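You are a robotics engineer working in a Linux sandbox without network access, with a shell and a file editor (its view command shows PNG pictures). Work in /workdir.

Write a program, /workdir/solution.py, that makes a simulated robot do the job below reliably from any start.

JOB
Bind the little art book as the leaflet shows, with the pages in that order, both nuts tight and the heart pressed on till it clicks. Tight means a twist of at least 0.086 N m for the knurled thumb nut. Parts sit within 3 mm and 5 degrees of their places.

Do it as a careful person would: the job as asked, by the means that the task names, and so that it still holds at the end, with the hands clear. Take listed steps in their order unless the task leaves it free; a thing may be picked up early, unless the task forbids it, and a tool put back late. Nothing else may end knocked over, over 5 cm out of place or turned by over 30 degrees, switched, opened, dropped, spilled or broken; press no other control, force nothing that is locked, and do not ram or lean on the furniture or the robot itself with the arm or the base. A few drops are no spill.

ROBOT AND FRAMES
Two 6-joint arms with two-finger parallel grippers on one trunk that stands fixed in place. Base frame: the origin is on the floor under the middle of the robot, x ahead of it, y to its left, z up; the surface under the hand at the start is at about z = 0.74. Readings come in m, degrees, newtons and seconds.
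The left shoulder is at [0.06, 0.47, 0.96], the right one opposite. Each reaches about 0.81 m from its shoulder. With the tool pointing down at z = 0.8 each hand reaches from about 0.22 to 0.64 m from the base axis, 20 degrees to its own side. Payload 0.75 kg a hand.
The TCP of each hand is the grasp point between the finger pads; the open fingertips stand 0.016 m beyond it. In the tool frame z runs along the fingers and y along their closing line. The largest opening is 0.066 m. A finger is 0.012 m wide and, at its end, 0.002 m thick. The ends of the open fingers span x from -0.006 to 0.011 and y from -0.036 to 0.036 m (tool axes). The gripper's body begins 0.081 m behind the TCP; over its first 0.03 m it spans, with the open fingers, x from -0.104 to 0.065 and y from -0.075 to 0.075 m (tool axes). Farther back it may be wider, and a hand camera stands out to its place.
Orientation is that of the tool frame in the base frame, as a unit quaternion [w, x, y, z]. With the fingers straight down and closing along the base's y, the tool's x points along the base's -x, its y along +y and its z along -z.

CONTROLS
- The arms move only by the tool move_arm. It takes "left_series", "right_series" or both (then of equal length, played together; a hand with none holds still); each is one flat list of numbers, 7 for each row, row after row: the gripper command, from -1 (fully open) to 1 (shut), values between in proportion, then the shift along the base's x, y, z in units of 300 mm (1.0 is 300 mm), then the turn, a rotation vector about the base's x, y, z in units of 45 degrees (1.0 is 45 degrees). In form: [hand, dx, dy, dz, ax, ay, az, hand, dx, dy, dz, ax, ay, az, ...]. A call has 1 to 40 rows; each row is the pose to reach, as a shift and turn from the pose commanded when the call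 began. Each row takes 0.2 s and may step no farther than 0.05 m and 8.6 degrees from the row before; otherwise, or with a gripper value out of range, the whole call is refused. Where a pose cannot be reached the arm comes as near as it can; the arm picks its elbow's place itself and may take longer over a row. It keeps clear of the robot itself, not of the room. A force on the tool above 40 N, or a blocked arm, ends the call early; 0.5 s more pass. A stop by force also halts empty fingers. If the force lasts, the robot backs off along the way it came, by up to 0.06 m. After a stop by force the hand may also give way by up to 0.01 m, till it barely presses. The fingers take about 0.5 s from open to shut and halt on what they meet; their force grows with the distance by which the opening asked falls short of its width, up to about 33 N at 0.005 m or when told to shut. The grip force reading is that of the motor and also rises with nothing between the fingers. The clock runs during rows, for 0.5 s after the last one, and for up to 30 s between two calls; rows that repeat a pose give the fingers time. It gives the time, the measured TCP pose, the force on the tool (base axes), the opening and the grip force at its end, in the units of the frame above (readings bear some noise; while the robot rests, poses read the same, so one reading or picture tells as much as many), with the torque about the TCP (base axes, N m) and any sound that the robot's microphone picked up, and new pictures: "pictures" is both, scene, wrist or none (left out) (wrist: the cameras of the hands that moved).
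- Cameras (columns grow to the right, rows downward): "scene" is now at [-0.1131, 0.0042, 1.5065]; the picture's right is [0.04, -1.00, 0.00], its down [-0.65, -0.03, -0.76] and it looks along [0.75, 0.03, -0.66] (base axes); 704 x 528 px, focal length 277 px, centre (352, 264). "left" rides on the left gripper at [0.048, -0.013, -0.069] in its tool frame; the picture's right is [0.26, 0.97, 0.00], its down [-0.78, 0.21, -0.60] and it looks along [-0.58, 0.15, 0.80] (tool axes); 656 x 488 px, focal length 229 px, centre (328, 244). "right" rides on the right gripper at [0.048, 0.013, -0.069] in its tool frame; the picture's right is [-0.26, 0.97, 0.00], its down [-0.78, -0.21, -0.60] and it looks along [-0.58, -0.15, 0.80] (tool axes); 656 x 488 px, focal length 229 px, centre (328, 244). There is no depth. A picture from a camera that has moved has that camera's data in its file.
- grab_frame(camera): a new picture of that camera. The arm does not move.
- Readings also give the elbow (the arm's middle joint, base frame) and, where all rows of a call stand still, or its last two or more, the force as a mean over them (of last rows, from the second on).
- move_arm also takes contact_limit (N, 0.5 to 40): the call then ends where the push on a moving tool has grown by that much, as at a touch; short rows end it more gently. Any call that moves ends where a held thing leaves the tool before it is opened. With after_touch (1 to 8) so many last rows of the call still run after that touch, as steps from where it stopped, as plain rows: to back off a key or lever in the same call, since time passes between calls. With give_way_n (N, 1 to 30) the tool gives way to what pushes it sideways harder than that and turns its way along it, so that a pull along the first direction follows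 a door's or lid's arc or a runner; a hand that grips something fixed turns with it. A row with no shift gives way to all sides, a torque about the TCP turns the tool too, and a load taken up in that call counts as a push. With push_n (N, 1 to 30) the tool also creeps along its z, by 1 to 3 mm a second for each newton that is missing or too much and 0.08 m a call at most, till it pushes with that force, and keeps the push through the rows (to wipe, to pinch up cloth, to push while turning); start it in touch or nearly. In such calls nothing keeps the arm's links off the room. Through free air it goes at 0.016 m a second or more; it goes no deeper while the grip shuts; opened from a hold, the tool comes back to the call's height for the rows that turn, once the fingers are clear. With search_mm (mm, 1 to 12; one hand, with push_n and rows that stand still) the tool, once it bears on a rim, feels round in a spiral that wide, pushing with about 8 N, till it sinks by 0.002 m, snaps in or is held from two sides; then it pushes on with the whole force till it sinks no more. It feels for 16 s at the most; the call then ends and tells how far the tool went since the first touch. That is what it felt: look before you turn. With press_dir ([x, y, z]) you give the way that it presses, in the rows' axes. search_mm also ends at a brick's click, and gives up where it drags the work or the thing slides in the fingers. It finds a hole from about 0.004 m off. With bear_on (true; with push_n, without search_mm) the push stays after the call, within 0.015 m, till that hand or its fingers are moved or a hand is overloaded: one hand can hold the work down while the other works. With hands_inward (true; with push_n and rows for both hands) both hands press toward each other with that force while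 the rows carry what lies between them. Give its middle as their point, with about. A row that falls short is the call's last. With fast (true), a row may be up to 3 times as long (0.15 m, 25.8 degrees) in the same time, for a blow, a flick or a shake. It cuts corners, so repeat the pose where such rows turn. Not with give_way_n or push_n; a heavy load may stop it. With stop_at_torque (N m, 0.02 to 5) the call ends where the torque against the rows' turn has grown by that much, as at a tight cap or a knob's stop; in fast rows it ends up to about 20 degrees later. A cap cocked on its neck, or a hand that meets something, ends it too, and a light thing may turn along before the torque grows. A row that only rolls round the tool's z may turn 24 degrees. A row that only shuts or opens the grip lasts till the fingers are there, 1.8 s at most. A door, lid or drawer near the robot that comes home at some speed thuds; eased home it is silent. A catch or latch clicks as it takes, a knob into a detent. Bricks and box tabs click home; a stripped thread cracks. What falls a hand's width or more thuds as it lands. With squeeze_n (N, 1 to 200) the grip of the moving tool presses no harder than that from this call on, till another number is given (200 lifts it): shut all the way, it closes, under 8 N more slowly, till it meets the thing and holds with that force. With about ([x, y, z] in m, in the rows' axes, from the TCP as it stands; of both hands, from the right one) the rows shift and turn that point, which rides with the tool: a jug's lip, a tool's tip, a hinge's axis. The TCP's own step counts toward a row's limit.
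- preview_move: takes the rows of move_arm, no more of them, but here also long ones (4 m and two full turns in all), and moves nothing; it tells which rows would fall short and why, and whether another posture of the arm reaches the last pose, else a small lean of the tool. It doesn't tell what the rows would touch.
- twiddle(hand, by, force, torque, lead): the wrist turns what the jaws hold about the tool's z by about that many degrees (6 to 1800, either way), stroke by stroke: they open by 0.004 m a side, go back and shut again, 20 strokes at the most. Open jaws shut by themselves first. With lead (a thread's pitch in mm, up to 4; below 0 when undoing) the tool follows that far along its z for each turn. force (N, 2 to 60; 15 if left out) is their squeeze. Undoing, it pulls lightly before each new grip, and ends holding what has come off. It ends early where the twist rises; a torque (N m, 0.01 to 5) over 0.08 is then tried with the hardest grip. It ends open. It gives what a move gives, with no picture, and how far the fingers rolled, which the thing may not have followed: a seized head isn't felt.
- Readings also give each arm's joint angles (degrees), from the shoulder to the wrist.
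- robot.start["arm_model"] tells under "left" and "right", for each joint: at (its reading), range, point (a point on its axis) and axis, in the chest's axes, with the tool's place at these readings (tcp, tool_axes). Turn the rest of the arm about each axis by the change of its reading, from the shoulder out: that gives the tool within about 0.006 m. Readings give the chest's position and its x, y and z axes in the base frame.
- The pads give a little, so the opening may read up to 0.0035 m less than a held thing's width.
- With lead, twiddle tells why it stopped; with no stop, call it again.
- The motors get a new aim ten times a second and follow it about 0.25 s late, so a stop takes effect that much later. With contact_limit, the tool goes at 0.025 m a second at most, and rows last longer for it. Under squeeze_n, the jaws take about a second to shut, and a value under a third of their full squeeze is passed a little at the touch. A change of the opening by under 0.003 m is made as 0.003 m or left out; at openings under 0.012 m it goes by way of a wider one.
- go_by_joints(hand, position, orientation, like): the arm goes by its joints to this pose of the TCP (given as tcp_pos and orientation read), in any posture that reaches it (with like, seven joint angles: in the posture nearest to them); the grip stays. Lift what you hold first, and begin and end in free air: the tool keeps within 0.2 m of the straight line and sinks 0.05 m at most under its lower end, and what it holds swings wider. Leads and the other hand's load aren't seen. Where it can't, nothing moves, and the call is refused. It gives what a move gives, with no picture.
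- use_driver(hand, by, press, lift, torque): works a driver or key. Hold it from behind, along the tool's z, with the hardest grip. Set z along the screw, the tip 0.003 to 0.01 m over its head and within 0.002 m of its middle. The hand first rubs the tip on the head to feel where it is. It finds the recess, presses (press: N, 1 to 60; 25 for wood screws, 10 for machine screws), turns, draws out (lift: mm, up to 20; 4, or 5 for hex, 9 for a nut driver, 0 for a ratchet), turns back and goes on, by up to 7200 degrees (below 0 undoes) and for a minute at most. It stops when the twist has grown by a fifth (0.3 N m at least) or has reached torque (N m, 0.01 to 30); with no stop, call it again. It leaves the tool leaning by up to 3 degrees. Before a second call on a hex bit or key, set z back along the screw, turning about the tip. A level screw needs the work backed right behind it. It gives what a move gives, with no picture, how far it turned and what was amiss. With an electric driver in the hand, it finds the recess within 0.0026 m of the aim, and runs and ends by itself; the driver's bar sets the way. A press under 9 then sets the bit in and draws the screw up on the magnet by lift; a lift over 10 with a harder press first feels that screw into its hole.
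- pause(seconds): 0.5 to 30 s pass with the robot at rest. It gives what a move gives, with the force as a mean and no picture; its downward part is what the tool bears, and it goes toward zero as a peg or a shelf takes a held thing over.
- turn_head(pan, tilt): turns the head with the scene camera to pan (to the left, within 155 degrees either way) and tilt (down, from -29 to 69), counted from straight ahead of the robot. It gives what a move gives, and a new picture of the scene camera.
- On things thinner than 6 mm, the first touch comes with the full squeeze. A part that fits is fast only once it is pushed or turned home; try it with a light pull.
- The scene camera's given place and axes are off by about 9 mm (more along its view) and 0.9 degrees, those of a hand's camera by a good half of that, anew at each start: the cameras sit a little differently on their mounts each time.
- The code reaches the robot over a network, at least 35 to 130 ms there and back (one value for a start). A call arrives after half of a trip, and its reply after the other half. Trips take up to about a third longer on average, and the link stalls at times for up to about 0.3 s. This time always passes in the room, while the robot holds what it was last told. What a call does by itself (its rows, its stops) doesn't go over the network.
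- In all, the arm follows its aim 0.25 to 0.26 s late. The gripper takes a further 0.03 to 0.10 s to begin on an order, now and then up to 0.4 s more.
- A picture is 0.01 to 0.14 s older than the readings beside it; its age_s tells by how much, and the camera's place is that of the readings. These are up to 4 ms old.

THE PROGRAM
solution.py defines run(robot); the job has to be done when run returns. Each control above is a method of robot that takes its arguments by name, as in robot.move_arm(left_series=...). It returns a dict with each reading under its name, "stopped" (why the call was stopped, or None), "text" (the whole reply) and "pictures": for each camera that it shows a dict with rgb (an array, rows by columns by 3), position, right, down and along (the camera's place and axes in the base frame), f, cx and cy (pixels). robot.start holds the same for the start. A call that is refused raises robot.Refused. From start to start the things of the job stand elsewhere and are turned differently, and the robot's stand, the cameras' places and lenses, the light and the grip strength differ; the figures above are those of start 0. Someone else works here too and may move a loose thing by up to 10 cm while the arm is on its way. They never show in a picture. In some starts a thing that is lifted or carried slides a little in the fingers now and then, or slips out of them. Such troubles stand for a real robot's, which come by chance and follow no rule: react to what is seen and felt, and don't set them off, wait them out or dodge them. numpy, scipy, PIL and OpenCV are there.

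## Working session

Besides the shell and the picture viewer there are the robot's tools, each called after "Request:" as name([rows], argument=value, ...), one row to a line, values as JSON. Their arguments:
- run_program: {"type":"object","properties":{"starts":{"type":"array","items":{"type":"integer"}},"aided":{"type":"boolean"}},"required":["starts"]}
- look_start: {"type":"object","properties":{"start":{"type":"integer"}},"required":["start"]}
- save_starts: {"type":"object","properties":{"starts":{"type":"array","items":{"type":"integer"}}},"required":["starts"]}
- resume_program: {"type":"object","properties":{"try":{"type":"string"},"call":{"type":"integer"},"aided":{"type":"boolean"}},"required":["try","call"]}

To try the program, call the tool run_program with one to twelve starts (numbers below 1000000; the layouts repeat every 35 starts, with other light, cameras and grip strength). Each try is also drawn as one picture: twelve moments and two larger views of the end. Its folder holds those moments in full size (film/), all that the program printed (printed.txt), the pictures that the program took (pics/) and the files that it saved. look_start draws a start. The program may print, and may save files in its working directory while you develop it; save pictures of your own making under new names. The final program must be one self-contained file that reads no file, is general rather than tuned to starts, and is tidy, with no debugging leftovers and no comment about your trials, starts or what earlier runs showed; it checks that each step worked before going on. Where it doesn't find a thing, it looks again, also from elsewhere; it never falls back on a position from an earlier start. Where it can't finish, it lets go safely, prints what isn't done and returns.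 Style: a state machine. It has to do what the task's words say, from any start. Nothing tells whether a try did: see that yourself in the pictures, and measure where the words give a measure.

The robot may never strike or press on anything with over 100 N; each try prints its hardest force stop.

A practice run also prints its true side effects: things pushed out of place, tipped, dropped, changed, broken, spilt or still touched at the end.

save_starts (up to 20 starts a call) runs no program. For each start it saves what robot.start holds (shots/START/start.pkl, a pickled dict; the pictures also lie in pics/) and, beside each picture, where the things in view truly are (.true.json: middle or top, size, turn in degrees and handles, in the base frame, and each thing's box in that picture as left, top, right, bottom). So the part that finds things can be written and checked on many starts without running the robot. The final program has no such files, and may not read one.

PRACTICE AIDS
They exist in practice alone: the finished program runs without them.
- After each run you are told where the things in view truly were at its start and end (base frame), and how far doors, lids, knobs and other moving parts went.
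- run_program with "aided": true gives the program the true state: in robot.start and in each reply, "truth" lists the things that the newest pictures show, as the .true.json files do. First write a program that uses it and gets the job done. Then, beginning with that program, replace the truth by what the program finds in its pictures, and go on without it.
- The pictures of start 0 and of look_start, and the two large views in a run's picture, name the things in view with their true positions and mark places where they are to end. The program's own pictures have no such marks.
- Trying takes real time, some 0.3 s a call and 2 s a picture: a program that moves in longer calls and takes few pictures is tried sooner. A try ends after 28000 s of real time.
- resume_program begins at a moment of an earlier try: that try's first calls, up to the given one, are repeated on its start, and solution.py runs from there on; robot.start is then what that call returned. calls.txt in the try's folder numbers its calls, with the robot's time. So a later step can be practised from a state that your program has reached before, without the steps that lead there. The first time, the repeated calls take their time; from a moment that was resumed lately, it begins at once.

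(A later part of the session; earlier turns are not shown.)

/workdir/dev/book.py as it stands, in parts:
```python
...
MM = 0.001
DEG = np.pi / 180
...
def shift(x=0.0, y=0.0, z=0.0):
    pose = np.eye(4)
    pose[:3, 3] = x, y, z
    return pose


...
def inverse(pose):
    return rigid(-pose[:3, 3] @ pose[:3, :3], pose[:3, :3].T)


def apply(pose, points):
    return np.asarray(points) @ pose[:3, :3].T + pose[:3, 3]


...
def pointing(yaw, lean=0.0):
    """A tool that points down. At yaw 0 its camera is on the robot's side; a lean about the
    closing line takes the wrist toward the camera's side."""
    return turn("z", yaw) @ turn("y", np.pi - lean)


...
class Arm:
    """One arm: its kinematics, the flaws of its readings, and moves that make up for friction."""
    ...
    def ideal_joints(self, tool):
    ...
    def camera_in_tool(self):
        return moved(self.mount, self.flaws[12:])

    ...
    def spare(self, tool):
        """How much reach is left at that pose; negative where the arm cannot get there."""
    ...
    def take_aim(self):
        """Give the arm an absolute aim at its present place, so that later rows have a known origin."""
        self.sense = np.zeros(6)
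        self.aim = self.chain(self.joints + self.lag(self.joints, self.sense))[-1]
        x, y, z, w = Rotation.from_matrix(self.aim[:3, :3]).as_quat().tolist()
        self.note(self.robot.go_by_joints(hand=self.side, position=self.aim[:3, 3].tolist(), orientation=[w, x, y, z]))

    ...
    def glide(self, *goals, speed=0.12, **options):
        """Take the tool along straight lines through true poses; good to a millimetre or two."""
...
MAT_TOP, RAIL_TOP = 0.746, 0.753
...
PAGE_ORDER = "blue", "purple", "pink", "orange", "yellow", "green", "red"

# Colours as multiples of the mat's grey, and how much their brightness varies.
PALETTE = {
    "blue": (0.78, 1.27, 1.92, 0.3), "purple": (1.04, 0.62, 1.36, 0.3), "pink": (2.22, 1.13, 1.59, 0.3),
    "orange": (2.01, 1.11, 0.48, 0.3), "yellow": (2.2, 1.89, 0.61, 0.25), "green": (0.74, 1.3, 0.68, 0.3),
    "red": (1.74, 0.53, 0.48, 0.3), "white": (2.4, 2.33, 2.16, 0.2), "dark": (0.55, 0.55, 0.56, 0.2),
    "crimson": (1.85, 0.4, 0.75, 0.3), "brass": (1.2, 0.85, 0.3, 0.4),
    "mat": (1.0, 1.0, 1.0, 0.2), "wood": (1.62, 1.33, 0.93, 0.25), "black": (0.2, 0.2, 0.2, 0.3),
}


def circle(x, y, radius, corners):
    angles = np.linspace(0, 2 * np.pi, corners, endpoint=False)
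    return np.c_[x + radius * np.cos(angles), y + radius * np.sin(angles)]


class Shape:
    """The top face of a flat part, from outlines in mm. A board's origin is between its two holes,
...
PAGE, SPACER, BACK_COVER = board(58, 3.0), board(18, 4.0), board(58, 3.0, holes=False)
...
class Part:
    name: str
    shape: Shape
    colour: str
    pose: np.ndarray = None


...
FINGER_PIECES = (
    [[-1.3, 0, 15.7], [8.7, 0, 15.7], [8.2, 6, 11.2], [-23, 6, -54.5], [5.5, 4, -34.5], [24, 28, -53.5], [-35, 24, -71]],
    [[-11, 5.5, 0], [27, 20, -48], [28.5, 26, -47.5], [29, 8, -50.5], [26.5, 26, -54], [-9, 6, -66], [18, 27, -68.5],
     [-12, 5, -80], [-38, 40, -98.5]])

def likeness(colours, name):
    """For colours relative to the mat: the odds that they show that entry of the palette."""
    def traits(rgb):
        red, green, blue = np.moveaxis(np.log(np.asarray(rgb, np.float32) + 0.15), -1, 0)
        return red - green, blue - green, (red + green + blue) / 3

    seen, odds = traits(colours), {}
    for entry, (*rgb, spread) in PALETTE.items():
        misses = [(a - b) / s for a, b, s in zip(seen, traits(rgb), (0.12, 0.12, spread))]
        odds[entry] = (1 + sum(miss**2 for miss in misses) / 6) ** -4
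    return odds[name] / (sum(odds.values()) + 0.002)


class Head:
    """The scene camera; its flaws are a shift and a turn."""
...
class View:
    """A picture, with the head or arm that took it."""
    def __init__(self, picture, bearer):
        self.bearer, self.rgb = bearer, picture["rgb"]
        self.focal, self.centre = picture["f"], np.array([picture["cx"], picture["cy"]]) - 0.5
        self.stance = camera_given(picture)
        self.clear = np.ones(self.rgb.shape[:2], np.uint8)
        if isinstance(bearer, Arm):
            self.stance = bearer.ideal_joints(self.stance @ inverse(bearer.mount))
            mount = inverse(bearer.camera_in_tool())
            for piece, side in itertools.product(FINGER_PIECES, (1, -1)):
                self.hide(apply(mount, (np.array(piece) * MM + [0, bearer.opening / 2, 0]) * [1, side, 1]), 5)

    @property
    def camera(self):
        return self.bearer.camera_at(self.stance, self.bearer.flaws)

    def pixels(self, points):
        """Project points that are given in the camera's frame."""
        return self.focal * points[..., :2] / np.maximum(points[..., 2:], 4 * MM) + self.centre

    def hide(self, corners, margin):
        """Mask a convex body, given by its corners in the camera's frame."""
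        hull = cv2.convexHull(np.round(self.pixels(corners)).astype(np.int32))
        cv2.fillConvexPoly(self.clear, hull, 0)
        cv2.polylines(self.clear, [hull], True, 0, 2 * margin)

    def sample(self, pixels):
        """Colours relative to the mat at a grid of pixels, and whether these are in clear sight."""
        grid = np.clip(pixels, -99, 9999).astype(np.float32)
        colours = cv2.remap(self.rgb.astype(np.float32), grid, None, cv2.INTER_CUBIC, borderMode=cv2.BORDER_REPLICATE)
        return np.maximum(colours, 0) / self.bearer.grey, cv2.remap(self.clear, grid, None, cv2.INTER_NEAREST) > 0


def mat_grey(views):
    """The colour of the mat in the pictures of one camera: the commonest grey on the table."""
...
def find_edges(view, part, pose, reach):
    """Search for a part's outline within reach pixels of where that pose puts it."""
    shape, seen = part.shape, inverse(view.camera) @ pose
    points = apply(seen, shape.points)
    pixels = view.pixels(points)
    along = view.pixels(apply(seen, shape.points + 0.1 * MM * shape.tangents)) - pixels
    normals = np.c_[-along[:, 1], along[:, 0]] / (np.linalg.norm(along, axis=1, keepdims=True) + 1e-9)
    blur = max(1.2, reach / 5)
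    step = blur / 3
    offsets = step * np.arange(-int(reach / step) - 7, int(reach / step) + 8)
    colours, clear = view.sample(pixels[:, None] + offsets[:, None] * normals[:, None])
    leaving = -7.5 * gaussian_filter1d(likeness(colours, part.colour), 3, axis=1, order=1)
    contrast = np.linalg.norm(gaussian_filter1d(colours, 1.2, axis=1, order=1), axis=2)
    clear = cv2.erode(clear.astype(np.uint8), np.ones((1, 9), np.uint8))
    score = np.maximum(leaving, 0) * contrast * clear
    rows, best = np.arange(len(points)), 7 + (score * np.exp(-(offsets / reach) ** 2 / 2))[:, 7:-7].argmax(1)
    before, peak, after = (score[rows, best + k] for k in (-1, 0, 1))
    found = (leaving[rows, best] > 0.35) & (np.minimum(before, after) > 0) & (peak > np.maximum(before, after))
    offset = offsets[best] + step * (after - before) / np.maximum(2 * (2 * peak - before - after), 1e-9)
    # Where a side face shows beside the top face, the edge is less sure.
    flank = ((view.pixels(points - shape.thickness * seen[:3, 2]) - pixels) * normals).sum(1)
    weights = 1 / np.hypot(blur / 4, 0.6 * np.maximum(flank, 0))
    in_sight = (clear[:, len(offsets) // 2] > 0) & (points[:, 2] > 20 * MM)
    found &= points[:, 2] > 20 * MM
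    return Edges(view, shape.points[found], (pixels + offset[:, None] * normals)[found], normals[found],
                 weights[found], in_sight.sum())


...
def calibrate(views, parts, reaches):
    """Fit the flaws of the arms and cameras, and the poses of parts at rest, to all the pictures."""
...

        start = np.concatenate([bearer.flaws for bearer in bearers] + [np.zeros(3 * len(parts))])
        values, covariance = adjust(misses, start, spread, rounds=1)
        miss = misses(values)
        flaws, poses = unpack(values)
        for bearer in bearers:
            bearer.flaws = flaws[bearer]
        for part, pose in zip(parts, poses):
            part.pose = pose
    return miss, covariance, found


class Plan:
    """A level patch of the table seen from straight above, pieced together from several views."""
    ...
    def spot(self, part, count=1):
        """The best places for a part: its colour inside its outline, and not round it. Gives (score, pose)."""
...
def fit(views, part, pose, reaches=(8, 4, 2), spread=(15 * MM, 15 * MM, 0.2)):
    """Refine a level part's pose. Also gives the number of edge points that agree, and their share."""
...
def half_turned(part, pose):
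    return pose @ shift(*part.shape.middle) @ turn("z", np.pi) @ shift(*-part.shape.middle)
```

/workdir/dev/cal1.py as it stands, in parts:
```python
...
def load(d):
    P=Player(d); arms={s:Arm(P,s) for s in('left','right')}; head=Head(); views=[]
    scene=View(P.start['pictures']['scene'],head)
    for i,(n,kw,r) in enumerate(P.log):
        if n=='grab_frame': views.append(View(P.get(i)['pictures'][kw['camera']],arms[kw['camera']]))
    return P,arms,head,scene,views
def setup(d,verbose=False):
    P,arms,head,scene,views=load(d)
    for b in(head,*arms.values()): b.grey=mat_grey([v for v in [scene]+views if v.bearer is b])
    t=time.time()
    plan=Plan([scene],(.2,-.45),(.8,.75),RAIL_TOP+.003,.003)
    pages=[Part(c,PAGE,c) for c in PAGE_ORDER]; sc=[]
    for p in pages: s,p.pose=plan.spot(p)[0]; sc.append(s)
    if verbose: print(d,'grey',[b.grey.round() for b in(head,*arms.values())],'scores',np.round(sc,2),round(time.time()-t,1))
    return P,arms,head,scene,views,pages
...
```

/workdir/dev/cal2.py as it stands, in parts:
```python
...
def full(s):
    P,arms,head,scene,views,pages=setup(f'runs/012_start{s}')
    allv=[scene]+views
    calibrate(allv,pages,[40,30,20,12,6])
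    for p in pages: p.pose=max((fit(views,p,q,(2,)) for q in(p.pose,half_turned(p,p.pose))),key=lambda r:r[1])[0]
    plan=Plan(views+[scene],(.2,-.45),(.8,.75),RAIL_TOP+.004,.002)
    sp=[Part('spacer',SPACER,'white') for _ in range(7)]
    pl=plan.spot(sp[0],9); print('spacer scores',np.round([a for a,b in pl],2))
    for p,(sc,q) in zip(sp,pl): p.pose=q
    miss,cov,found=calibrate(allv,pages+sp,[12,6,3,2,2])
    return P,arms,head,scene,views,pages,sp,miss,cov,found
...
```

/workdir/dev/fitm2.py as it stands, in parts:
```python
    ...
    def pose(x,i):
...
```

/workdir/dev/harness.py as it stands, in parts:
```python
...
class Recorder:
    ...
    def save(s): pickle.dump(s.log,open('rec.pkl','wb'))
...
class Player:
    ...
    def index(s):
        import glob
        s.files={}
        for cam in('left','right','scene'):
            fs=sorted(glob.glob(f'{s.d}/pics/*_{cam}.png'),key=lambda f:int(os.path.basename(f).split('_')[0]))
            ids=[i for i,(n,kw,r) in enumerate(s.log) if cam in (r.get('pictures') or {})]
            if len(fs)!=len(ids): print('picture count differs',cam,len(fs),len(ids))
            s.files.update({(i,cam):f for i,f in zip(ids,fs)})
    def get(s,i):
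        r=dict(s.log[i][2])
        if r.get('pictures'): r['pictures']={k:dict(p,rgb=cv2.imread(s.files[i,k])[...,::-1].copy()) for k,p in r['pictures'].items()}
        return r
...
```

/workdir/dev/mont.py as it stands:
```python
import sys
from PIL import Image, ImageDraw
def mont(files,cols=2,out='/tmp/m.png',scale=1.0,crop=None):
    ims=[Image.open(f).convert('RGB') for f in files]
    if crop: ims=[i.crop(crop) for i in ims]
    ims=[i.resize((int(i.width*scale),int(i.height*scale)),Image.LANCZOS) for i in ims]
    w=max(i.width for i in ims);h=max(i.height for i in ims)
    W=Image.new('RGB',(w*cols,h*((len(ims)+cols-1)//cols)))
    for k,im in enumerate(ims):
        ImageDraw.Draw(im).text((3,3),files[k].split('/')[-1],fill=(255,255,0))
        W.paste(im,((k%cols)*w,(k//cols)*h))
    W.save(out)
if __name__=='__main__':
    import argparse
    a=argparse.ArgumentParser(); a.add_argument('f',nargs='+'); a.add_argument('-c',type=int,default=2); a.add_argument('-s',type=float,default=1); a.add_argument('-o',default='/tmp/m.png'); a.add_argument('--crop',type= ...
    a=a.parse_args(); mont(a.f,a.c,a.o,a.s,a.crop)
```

View /tmp/m.png

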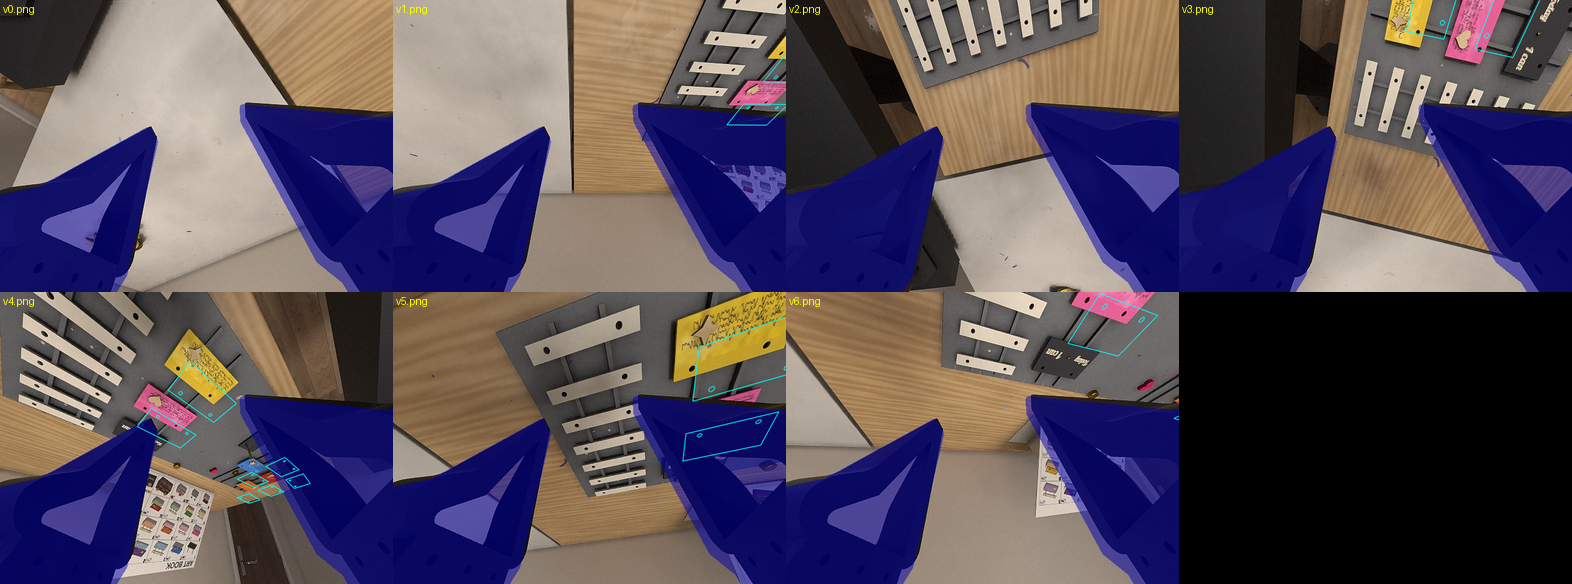

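```bash
cd /workdir && sed -i 's/calibrate(allv,pages,\[40,30,20,12,6\])/calibrate(allv,pages,[60,60,40,30,20,12,6])/' dev/cal2.py && python3 dev/cal2.py 4 | head -2 && cat > dev/cal4.py <<'E'
from cal1 import *
def ready(s):
    P=Player(f'runs/012_start{s}'); arms={k:Arm(P,k) for k in('left','right')}; head=Head(); c=pickle.load(open(f'/tmp/cal{s}.pkl','rb'))
    for b,f in zip((head,*arms.values()),c['flaws']): b.flaws=f
    scene=View(P.start['pictures']['scene'],head)
    views=[View(P.get(i)['pictures'][kw['camera']],arms[kw['camera']]) for i,(n,kw,r) in enumerate(P.log) if n=='grab_frame']
    for b in(head,*arms.values()): b.grey=mat_grey([v for v in [scene]+views if v.bearer is b])
    return P,arms,scene,views,c['poses']
def w(px,py,s):  # from montage px
    return np.array([.8-(py%450)/.75*.001,.75-(px%900)/.75*.001,.755])
things={0:[(430,207),(537,261),(512,303)],4:[(1130,229),(1276,161),(1183,199)],7:[(276,666),(394,712),(439,788)],10:[(1401,849),(1496,859),(1406,768)],11:[(545,1112),(468,1262),(349,1084)],14:[(1330,1068),(1385,1270),(1392,1075)]}
if __name__=='__main__':
  rows=[]
  for s,L in things.items():
    P,arms,scene,views,poses=ready(s)
    for px,py in L:
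        X=w(px,py,s); row=[]
        for v in sorted(views,key=lambda v:np.linalg.norm(v.camera[:3,3]-X))+[scene]:
            u=v.pixels(apply(inverse(v.camera),X)); 
            if 15<u[0]<640 and 15<u[1]<470 and v.clear[int(u[1]),int(u[0])]:
                r=max(8,int(229*.022/apply(inverse(v.camera),X)[2])); c=cv2.getRectSubPix(v.rgb,(2*r,2*r),tuple(map(float,u))); row.append(cv2.resize(c,(100,100),interpolation=cv2.INTER_CUBIC))
        row=(row[:7]+row[-1:]+[np.zeros((100,100,3),np.uint8)]*8)[:8]; rows.append(np.hstack(row))
  im=np.hstack([np.vstack(rows[:9]),np.vstack(rows[9:])]); cv2.imwrite('/tmp/m.png',im[...,::-1])
E
python3 dev/cal4.py
```

```text
spacer scores [0.74 0.74 0.71 0.7  0.64 0.5  0.47 0.4  0.4 ]
4 8711 0.37
```

View /tmp/m.png

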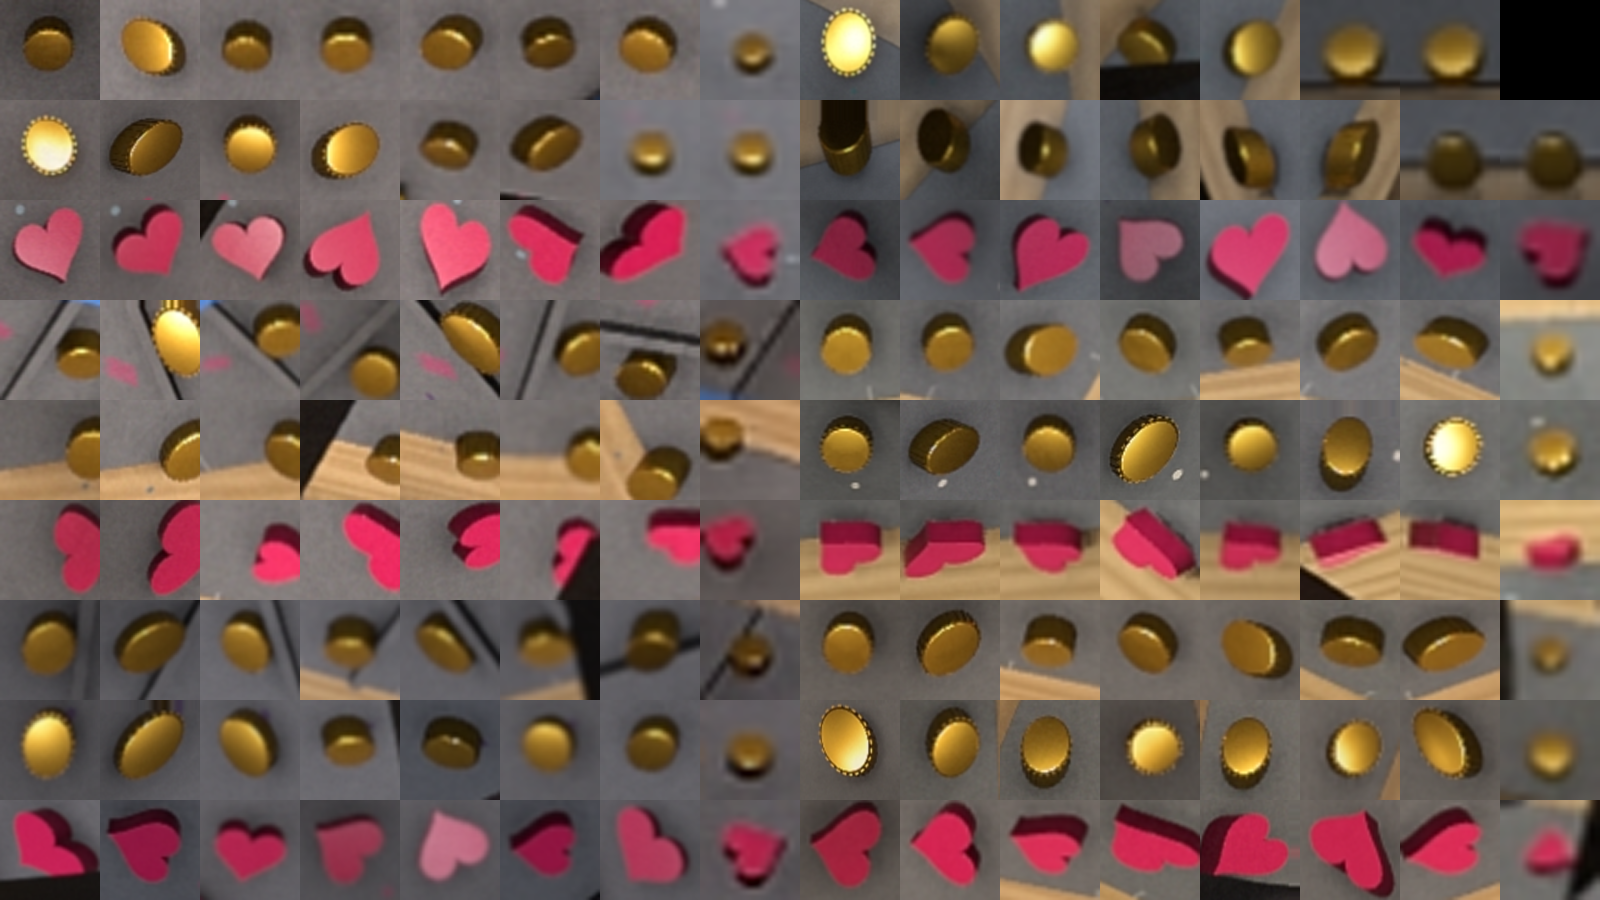

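```bash
cd /workdir && cat > dev/stand.py <<'E'
from cal4 import *
P,arms,scene,views,poses=ready(7)
k=0
for v in [scene]+views:
    cam=inverse(v.camera); im=np.clip((v.rgb/255.)**.55*255,0,255).astype(np.uint8).copy(); ok=0
    for z,col in((.78,(255,0,0)),(.83,(0,255,0)),(.88,(0,120,255))):
        for x in(.12,.15,.18):
            for y in np.arange(-.6,.6,.02):
                X=apply(cam,[x,y,z]); u=v.pixels(X)
                if X[2]>.02 and 0<u[0]<650 and 0<u[1]<480: cv2.circle(im,tuple(np.round(u).astype(int)),2 if x==.15 else 1,col,-1); ok+=v.clear[int(u[1]),int(u[0])]
    if ok>70: cv2.imwrite(f'/tmp/s{k}.png',im[...,::-1]); k+=1
print(k)
E
rm -f /tmp/s?.png; python3 dev/stand.py; python3 dev/mont.py /tmp/s[0-5].png -c 3 -s .8
```

```text
6/workdir/dev/stand.py:10: RuntimeWarning: overflow encountered in scalar add
  if X[2]>.02 and 0<u[0]<650 and 0<u[1]<480: cv2.circle(im,tuple(np.round(u).astype(int)),2 if x==.15 else 1,col,-1); ok+=v.clear[int(u[1]),int(u[0])]
```

View /tmp/m.png

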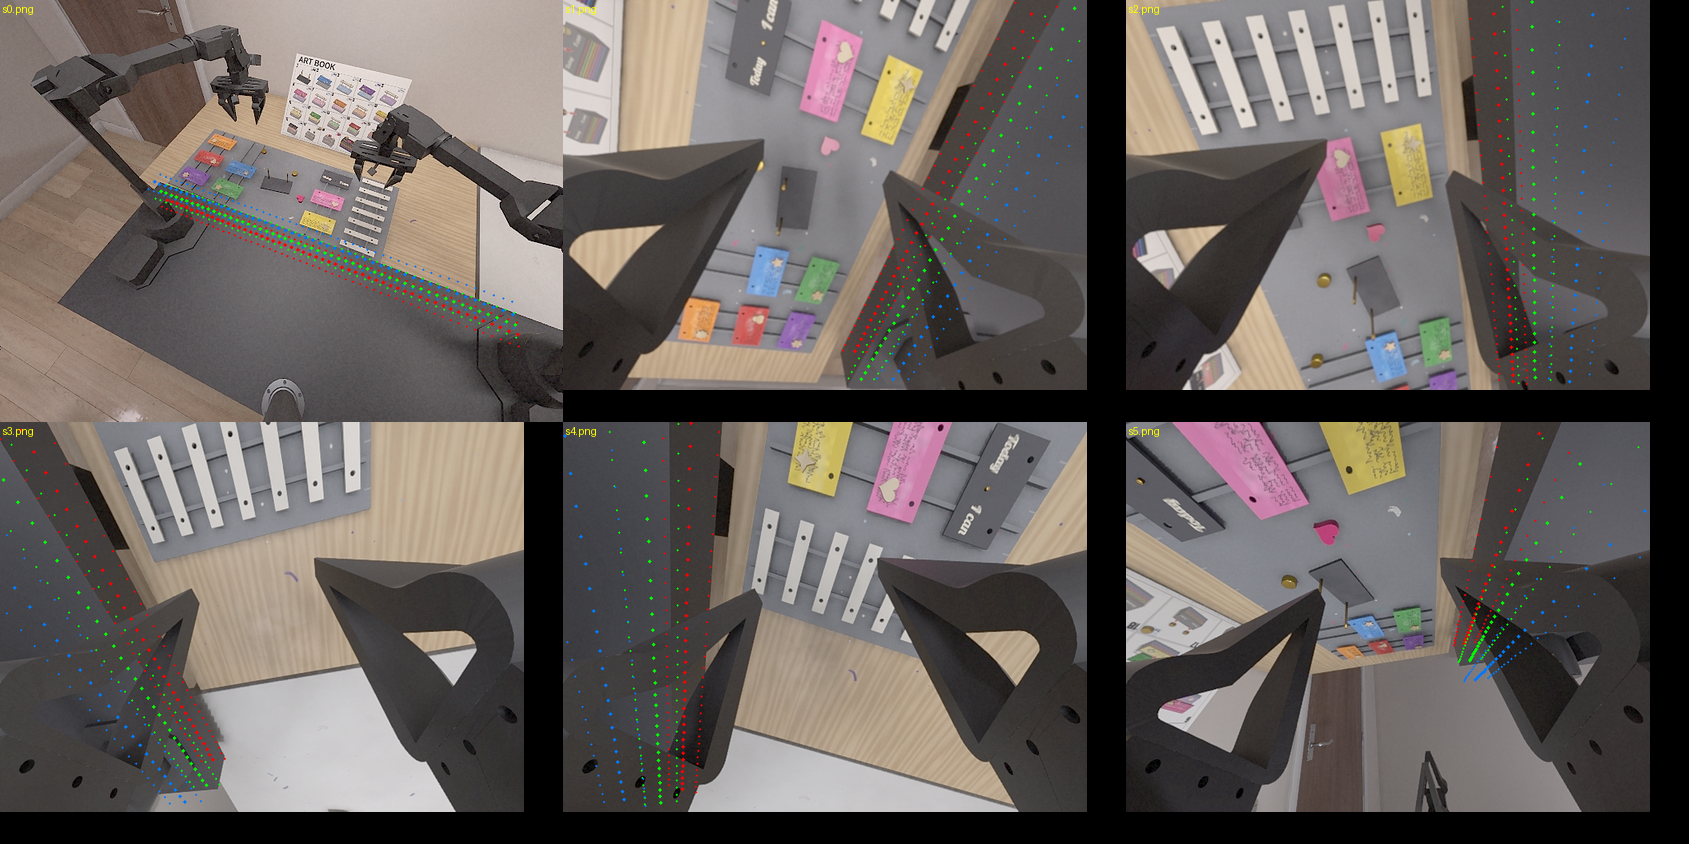

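```bash
cd /workdir
cat > dev/cols2.py <<'E'
from cal4 import *
from scipy.cluster.vq import kmeans2
S={0:[],1:[]}
for s,L in things.items():
    if s==4: continue
    P,arms,scene,views,poses=ready(s)
    for k,(px,py) in enumerate(L):
        X=w(px,py,s)
        for v in views:
            if np.linalg.norm(v.camera[:3,3]-X)>.33: continue
            g=X+np.array([[[.006*np.cos(a),.006*np.sin(a),z] for a in np.arange(0,6.2,.5)] for z in(0,-.004,-.007)])
            c,cl=v.sample(v.pixels(apply(inverse(v.camera),g))); S[k//2].append(c[cl])
np.set_printoptions(precision=2,suppress=True)
for k in S:
    A=np.log(np.concatenate(S[k])+.15); c,l=kmeans2(A.astype(float),7,minit='++',seed=1)
    for i in np.argsort(c.sum(1)): print(k,np.exp(c[i])-.15,(l==i).sum())
E
python3 dev/cols2.py
```

```text
0 [0.52 0.37 0.06] 241
0 [0.91 0.67 0.18] 270
0 [1.27 0.95 0.28] 478
0 [1.61 1.25 0.42] 351
0 [2.04 1.66 0.64] 241
0 [2.38 2.17 1.12] 173
0 [2.51 2.51 1.85] 152
1 [0.65 0.08 0.22] 39
1 [1.19 0.2  0.48] 53
1 [1.77 0.35 0.75] 373
1 [1.9  0.5  0.88] 241
1 [2.07 0.72 1.06] 102
1 [1.93 1.01 1.21] 134
1 [2.19 1.26 1.45] 79
```

```bash
cd /workdir && python3 - <<'E'
p='/workdir/src/b_parts.py'; s=open(p).read()
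a=s.index('# Colours as multiples'); b=s.index('def circle')
s=s[:a]+'''# Colours as multiples of the mat's grey, and how much their brightness varies.
PALETTE = {
    "blue": (0.78, 1.27, 1.92, 0.3), "purple": (1.04, 0.62, 1.36, 0.3), "pink": (2.22, 1.13, 1.59, 0.3),
    "orange": (2.01, 1.11, 0.48, 0.3), "yellow": (2.2, 1.89, 0.61, 0.25), "green": (0.74, 1.3, 0.68, 0.3),
    "red": (1.74, 0.53, 0.48, 0.3), "white": (2.15, 2.08, 1.93, 0.25), "dark": (0.55, 0.55, 0.56, 0.2),
    "crimson": (1.8, 0.4, 0.78, 0.3), "maroon": (0.65, 0.1, 0.24, 0.35),
    "brass": (1.3, 0.97, 0.29, 0.3), "dull brass": (0.48, 0.34, 0.07, 0.4), "bright brass": (2.4, 2.2, 1.2, 0.12),
    "mat": (1.0, 1.0, 1.0, 0.2), "wood": (1.62, 1.33, 0.93, 0.25), "black": (0.2, 0.2, 0.2, 0.3),
}
BRASS = "brass", "dull brass", "bright brass", "yellow"


'''+s[b:]
s=s.replace("    colour: str\n","    colours: tuple\n")
open(p,'w').write(s)
p='/workdir/src/c_vision.py'; s=open(p).read()
s=s.replace('''def likeness(colours, name):
    """For colours relative to the mat: the odds that they show that entry of the palette."""''','''def likeness(colours, names):
    """For colours relative to the mat: the odds that they show one of these entries of the palette."""''')
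s=s.replace("return odds[name] /","return sum(odds[name] for name in names) /").replace("part.colour)","part.colours)")
s=s.replace('''        self.clear = np.ones(self.rgb.shape[:2], np.uint8)
        if isinstance(bearer, Arm):
            self.stance = bearer.ideal_joints(self.stance @ inverse(bearer.mount))
            mount = inverse(bearer.camera_in_tool())
            for piece, side in itertools.product(FINGER_PIECES, (1, -1)):
                self.hide(apply(mount, (np.array(piece) * MM + [0, bearer.opening / 2, 0]) * [1, side, 1]), 5)
''','''        if isinstance(bearer, Arm):
            self.stance, self.opening = bearer.ideal_joints(self.stance @ inverse(bearer.mount)), bearer.opening
        self.mask_fingers()

    def mask_fingers(self):
        self.clear = np.ones(self.rgb.shape[:2], np.uint8)
        if isinstance(self.bearer, Arm):
            mount = inverse(self.bearer.camera_in_tool())
            for piece, side in itertools.product(FINGER_PIECES, (1, -1)):
                self.hide(apply(mount, (np.array(piece) * MM + [0, self.opening / 2, 0]) * [1, side, 1]), 5)
''')
s=s.replace('''            part.pose = pose
    return miss''','''            part.pose = pose
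        for view in views:
            view.mask_fingers()
    return miss''')
open(p,'w').write(s)
E
sed -i 's/Part(c,PAGE,c)/Part(c,PAGE,(c,))/' dev/cal1.py; sed -i "s/Part('spacer',SPACER,'white')/Part('spacer',SPACER,('white',))/" dev/cal2.py; python3 dev/build.py
cat > solution.py <<'E'
import sys; sys.path.insert(0,'/workdir/dev')
from book import *
from harness import Recorder
import pickle
def vantage(arm,target,yaw,lean,height,top=0.845,far=9):
    tool=pointing(yaw,lean); sight=tool[:3,:3]@[-.17,0,1]
    tool[:3,3]=target+sight/sight[2]*height-tool[:3,:3]@arm.mount[:3,3]
    tool[2,3]=max(tool[2,3],top); tool[0,3]=np.clip(tool[0,3],.29,far)
    inward=(arm.shoulder-tool[:3,3])*[1,1,0]; inward/=np.linalg.norm(inward)
    for _ in range(25):
        if arm.spare(tool)>0.005 and tool[0,3]>.26: return tool
        tool=shift(*inward*.015)@tool
def run(robot):
    robot=Recorder(robot); out=open('notes.txt','w')
    try:
      arms=[Arm(robot,s) for s in('left','right')]; head=Head()
      park=lambda a:a.glide(shift(0.30,a.sign*.5,1.03)@pointing(0))
      for a in arms: a.take_aim(); park(a)
      scene=View(robot.turn_head(pan=8,tilt=50)['pictures']['scene'],head); head.grey=mat_grey([scene])
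      plan=Plan([scene],(.2,-.45),(.8,.75),RAIL_TOP+.003,.003)
      pages=[Part(c,PAGE,(c,)) for c in PAGE_ORDER]
      for p in pages: p.pose=plan.spot(p)[0][1]
      far=max(p.pose[0,3] for p in pages)-.03
      views=[]
      snap=lambda a:View(robot.grab_frame(camera=a.side)['pictures'][a.side],a)
      for a in arms:
        near=sorted(pages,key=lambda p:np.linalg.norm(p.pose[:3,3]-a.shoulder))
        styles=[(90,-25,.15),(60,-10,.2),(0,-15,.16),(-50,15,.2),(-90,20,.17),(0,15,.19),(100,0,.17)]
        k=0
        for rep in range(2):
          for yaw,lean,h in styles[::1-2*rep]:
            k+=1; p=near[k%4 if a.sign>0 else k%3]; g=vantage(a,apply(p.pose,PAGE.middle),a.sign*yaw*DEG,lean*DEG,h,far=far)
            if g is not None: a.glide(g,speed=.2); views.append(snap(a))
        park(a); a.grey=mat_grey([v for v in views if v.bearer is a])
      calibrate([scene]+views,pages,[60,60,40,30,20,12,6])
      for p in pages: p.pose=max((fit(views,p,q,(2,)) for q in(p.pose,half_turned(p,p.pose))),key=lambda r:r[1])[0]
      miss,cov,found=calibrate([scene]+views,pages,[4,3,2,2])
      print(len(miss),np.median(abs(miss)),file=out)
      pickle.dump(dict(flaws=[b.flaws for b in(head,*arms)],grey=[b.grey for b in(head,*arms)],n=len(robot.log)),open('cal.pkl','wb'))
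      plan=Plan(views+[scene],(.2,-.4),(.7,.6),RAIL_TOP+.002,.0015)
      T={}
      T['nut']=plan.spot(Part('nut',Shape(circle(0,0,10,16),10,symmetry=360),BRASS),3); T['heart']=plan.spot(Part('h',Shape(circle(0,0,11,16),10,symmetry=360),('crimson','maroon')),2)
      T['cover']=plan.spot(Part('c',BACK_COVER,('dark',)),2)
      for k in T: print(k,[(round(s,2),p[:2,3].round(3)) for s,p in T[k]],file=out)
      for name,k,top in(('nut',0,.79),('heart',0,.79),('cover',0,.84),('cover',1,.84)):
        X=T[name][k][1][:3,3]; a=min(arms,key=lambda a:np.linalg.norm(a.shoulder-X))
        for yaw,lean,h in((90,-10,.11),(0,-10,.11),(-60,-10,.11),(90,-28,.11),(0,25,.11),(-60,25,.11),(0,-28,.11)):
            g=vantage(a,X+[0,0,.03 if name=='cover' else 0],a.sign*yaw*DEG,lean*DEG,h,top=.84,far=far+.04)
            if g is not None: a.glide(g,speed=.2); snap(a)
        park(a)
    finally: robot.save(); out.close()
E
```

```text
(no output)
```

Request:
run_program(starts=[14])

```text
start 14: the program ran to its end; ended at 304 s after 123 calls; force stops 0; side effects: none; picture: runs/013_start14/film.png
truly, at the start (base frame, m): back cover middle [0.446, 0.081, 0.777], turned 142.0 degrees; painted page middle [0.448, 0.263, 0.756], turned -88.0 degrees; spacer strip middle [0.308, -0.231, 0.755], turned -90.0 degrees; painted page middle [0.348, 0.408, 0.756], turned -92.0 degrees; spacer strip middle [0.354, -0.232, 0.755], turned -90.0 degrees; painted page middle [0.447, -0.087, 0.756], turned -88.0 degrees; spacer strip middle [0.4, -0.232, 0.755], turned -90.0 degrees; painted page middle [0.548, 0.408, 0.756], turned -92.0 degrees; spacer strip middle [0.446, -0.232, 0.755], turned -90.0 degrees; painted page middle [0.347, -0.087, 0.756], turned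 -88.0 degrees; spacer strip middle [0.492, -0.232, 0.755], turned -90.0 degrees; painted page middle [0.348, 0.263, 0.756], turned -92.0 degrees; spacer strip middle [0.538, -0.232, 0.755], turned -90.0 degrees; painted page middle [0.448, 0.408, 0.756], turned -88.0 degrees; spacer strip middle [0.584, -0.232, 0.755], turned -90.0 degrees; front cover middle [0.547, -0.087, 0.757], turned -90.0 degrees
truly, at the end (base frame, m): back cover middle [0.446, 0.081, 0.777], turned 142.0 degrees; painted page middle [0.448, 0.263, 0.756], turned -88.0 degrees; spacer strip middle [0.308, -0.231, 0.755], turned -90.0 degrees; painted page middle [0.348, 0.408, 0.756], turned -92.0 degrees; spacer strip middle [0.354, -0.232, 0.755], turned -90.0 degrees; painted page middle [0.447, -0.087, 0.756], turned -88.0 degrees; spacer strip middle [0.4, -0.232, 0.755], turned -90.0 degrees; painted page middle [0.548, 0.408, 0.756], turned -92.0 degrees; spacer strip middle [0.446, -0.232, 0.755], turned -90.0 degrees; painted page middle [0.347, -0.087, 0.756], turned -88.0 degrees; spacer strip middle [0.492, -0.232, 0.755], turned -90.0 degrees; painted page middle [0.348, 0.263, 0.756], turned -92.0 degrees; spacer strip middle [0.538, -0.232, 0.755], turned -90.0 degrees; painted page middle [0.448, 0.408, 0.756], turned -88.0 degrees; spacer strip middle [0.584, -0.232, 0.755], turned -90.0 degrees; front cover middle [0.547, -0.087, 0.757], turned -90.0 degrees
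```

```bash
cd /workdir && cat runs/013_start14/notes.txt && cat > dev/m1.py <<'E'
import sys; sys.path.insert(0,'/workdir/dev')
from book import *
from harness import Player
import pickle
np.set_printoptions(linewidth=200,suppress=True,precision=2)
def load(d):
    P=Player(d); c=pickle.load(open(d+'/cal.pkl','rb')); arms={k:Arm(P,k) for k in('left','right')}; head=Head()
    for b,f,g in zip((head,*arms.values()),c['flaws'],c['grey']): b.flaws=f; b.grey=g
    V={i:View(P.get(i)['pictures'][kw['camera']],arms[kw['camera']]) for i,(n,kw,r) in enumerate(P.log) if n=='grab_frame'}
    return P,arms,V,c['n']
def crop(v,X,R,size=260,lines=()):
    cam=inverse(v.camera); u=v.pixels(apply(cam,X)); r=229*R/apply(cam,X)[2]; k=size/2/r
    M=np.array([[k,0,size/2-k*u[0]],[0,k,size/2-k*u[1]]]); im=cv2.warpAffine(v.rgb,M,(size,size),flags=cv2.INTER_CUBIC)
    for L in lines:
        p=(v.pixels(apply(cam,L))-u)*k+size/2
        for q in p: cv2.circle(im,tuple(np.round(q).astype(int)),1,(0,255,255),-1)
    return im
def sheet(ims,cols,f='/tmp/m.png'):
    ims=list(ims); ims+=[ims[0]*0]*(-len(ims)%cols); cv2.imwrite(f,np.vstack([np.hstack(ims[i:i+cols]) for i in range(0,len(ims),cols)])[...,::-1])
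if __name__=='__main__':
    P,arms,V,n=load('runs/013_start14'); C=[v for i,v in V.items() if i>=n]; print(len(C),[a.flaws.round(3) for a in arms.values()])
    for k,v in enumerate(C): cv2.imwrite(f'/tmp/c{k:02d}.png',v.rgb[...,::-1])
E
python3 dev/m1.py; python3 dev/mont.py /tmp/c{00,03,04,07,09,11,14,15,16,17,18,19}.png -c 4 -s .7
```

```text
7005 0.4041615622056562
nut [(np.float64(0.69), array([0.572, 0.176])), (np.float64(0.57), array([ 0.328, -0.131])), (np.float64(0.42), array([ 0.325, -0.04 ]))]
heart [(np.float64(0.59), array([0.565, 0.091])), (np.float64(0.01), array([ 0.467, -0.13 ]))]
cover [(np.float64(0.51), array([ 0.527, -0.086])), (np.float64(0.46), array([0.43 , 0.067]))]
28 [array([-0.  , -0.  , -0.01,  0.02, -0.  ,  0.03, -0.  ,  0.  ,  0.  , -0.  ,  0.01,  0.  , -0.  ,  0.01,  0.  ,  0.02,  0.  , -0.  ]), array([-0.02,  0.01,  0.01,  0.08, -0.  ,  0.03, -0.  , -0.  ,  0.  ,  0.01, -0.  , -0.  ,  0.  , -0.  ,  0.  ,  0.  , -0.  ,  0.  ])]
```

View /tmp/m.png

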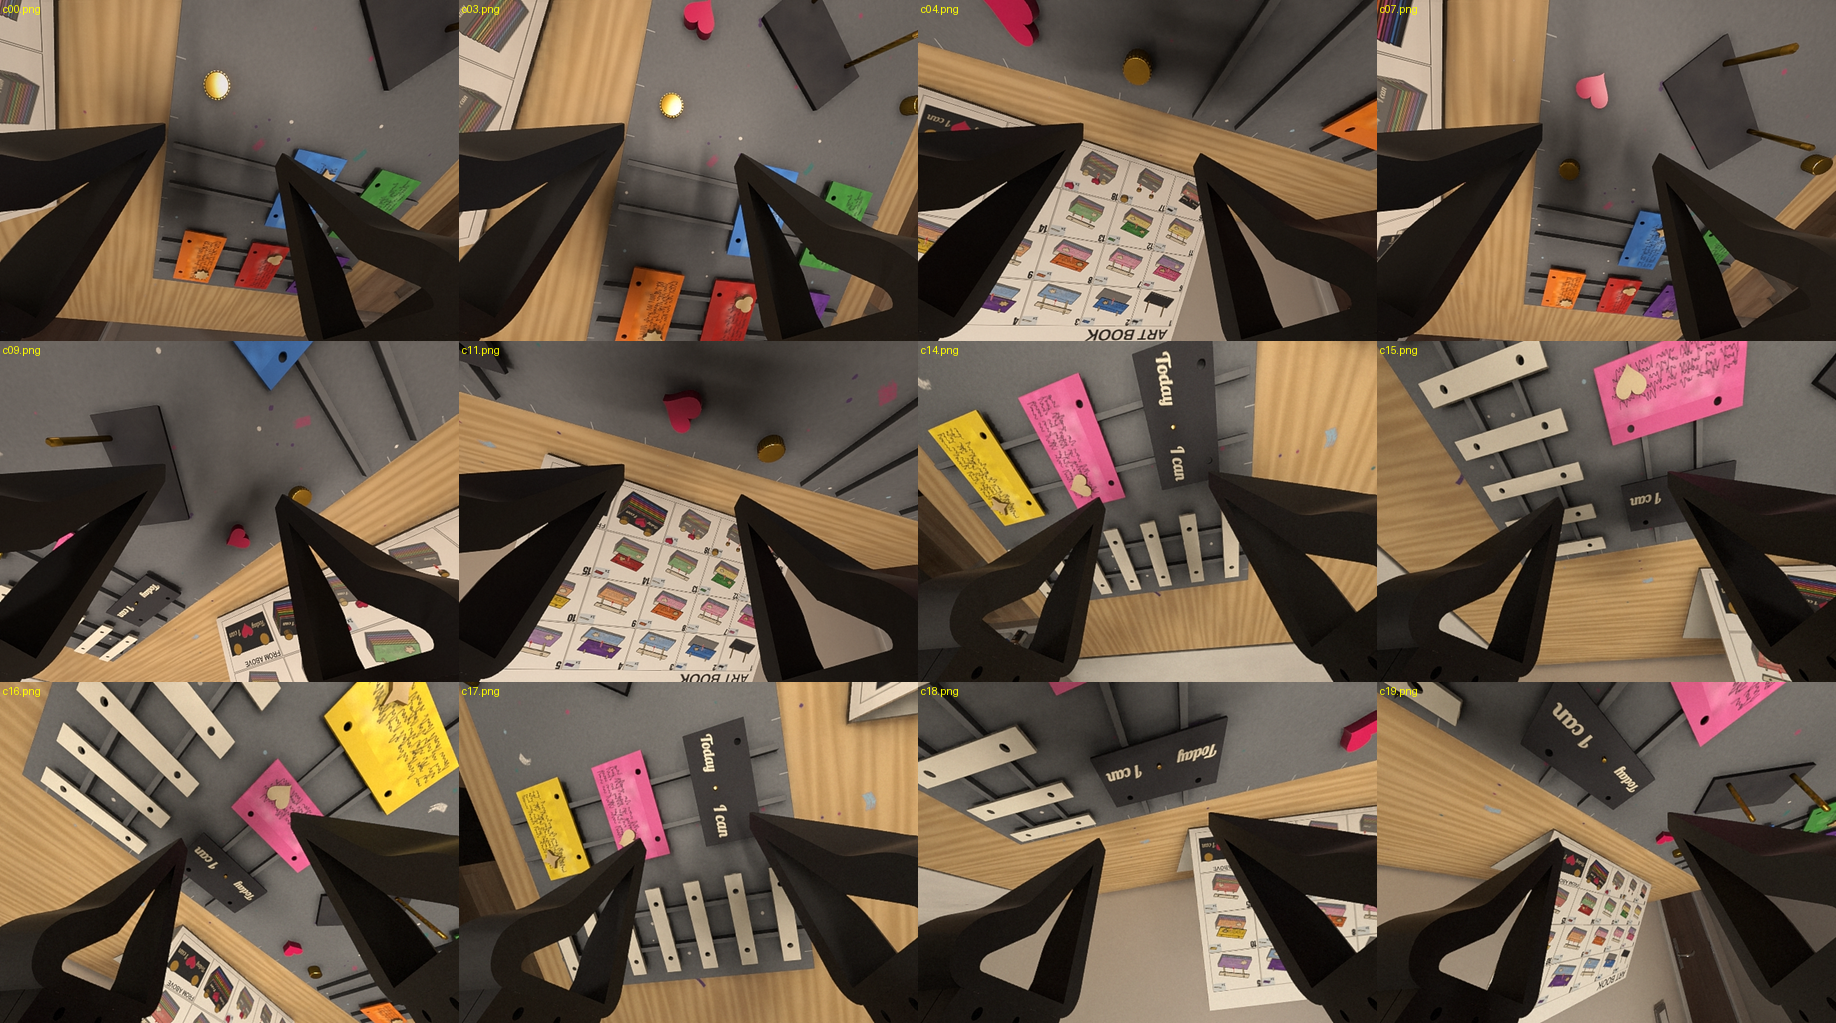

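```bash
cd /workdir && cat > dev/m2.py <<'E'
from m1 import *
P,arms,V,n=load('runs/013_start14'); C=[v for i,v in V.items() if i>=n]
def ortho(v,X,R,z,size=300):
    p=Plan([v],np.array(X[:2])-R,np.array(X[:2])+R+1e-5,z,2*R/size); im=np.clip(p.colours[:size,:size]*105,0,255).astype(np.uint8)[::-1].copy()
    for k in range(-4,5):
        t=int(size/2+k*.005/(2*R)*size); im[t,::6]=(0,255,255) if k else (255,255,255); im[::6,t]=(0,255,255) if k else (255,255,255)
    return im
ims=[ortho(C[k],(.572,.176),.022,.756) for k in (0,1,2,3,4,5)]
ims+=[ortho(C[k],(.565,.091),.022,.754) for k in (7,8,9,10,11,12)]
ims+=[crop(C[k],np.array([.547,-.087,.758])+[-.007,0,0],.012,300) for k in (14,17,18,19,20,16)]
sheet(ims,6)
E
python3 dev/m2.py
```

```text
(no output)
```

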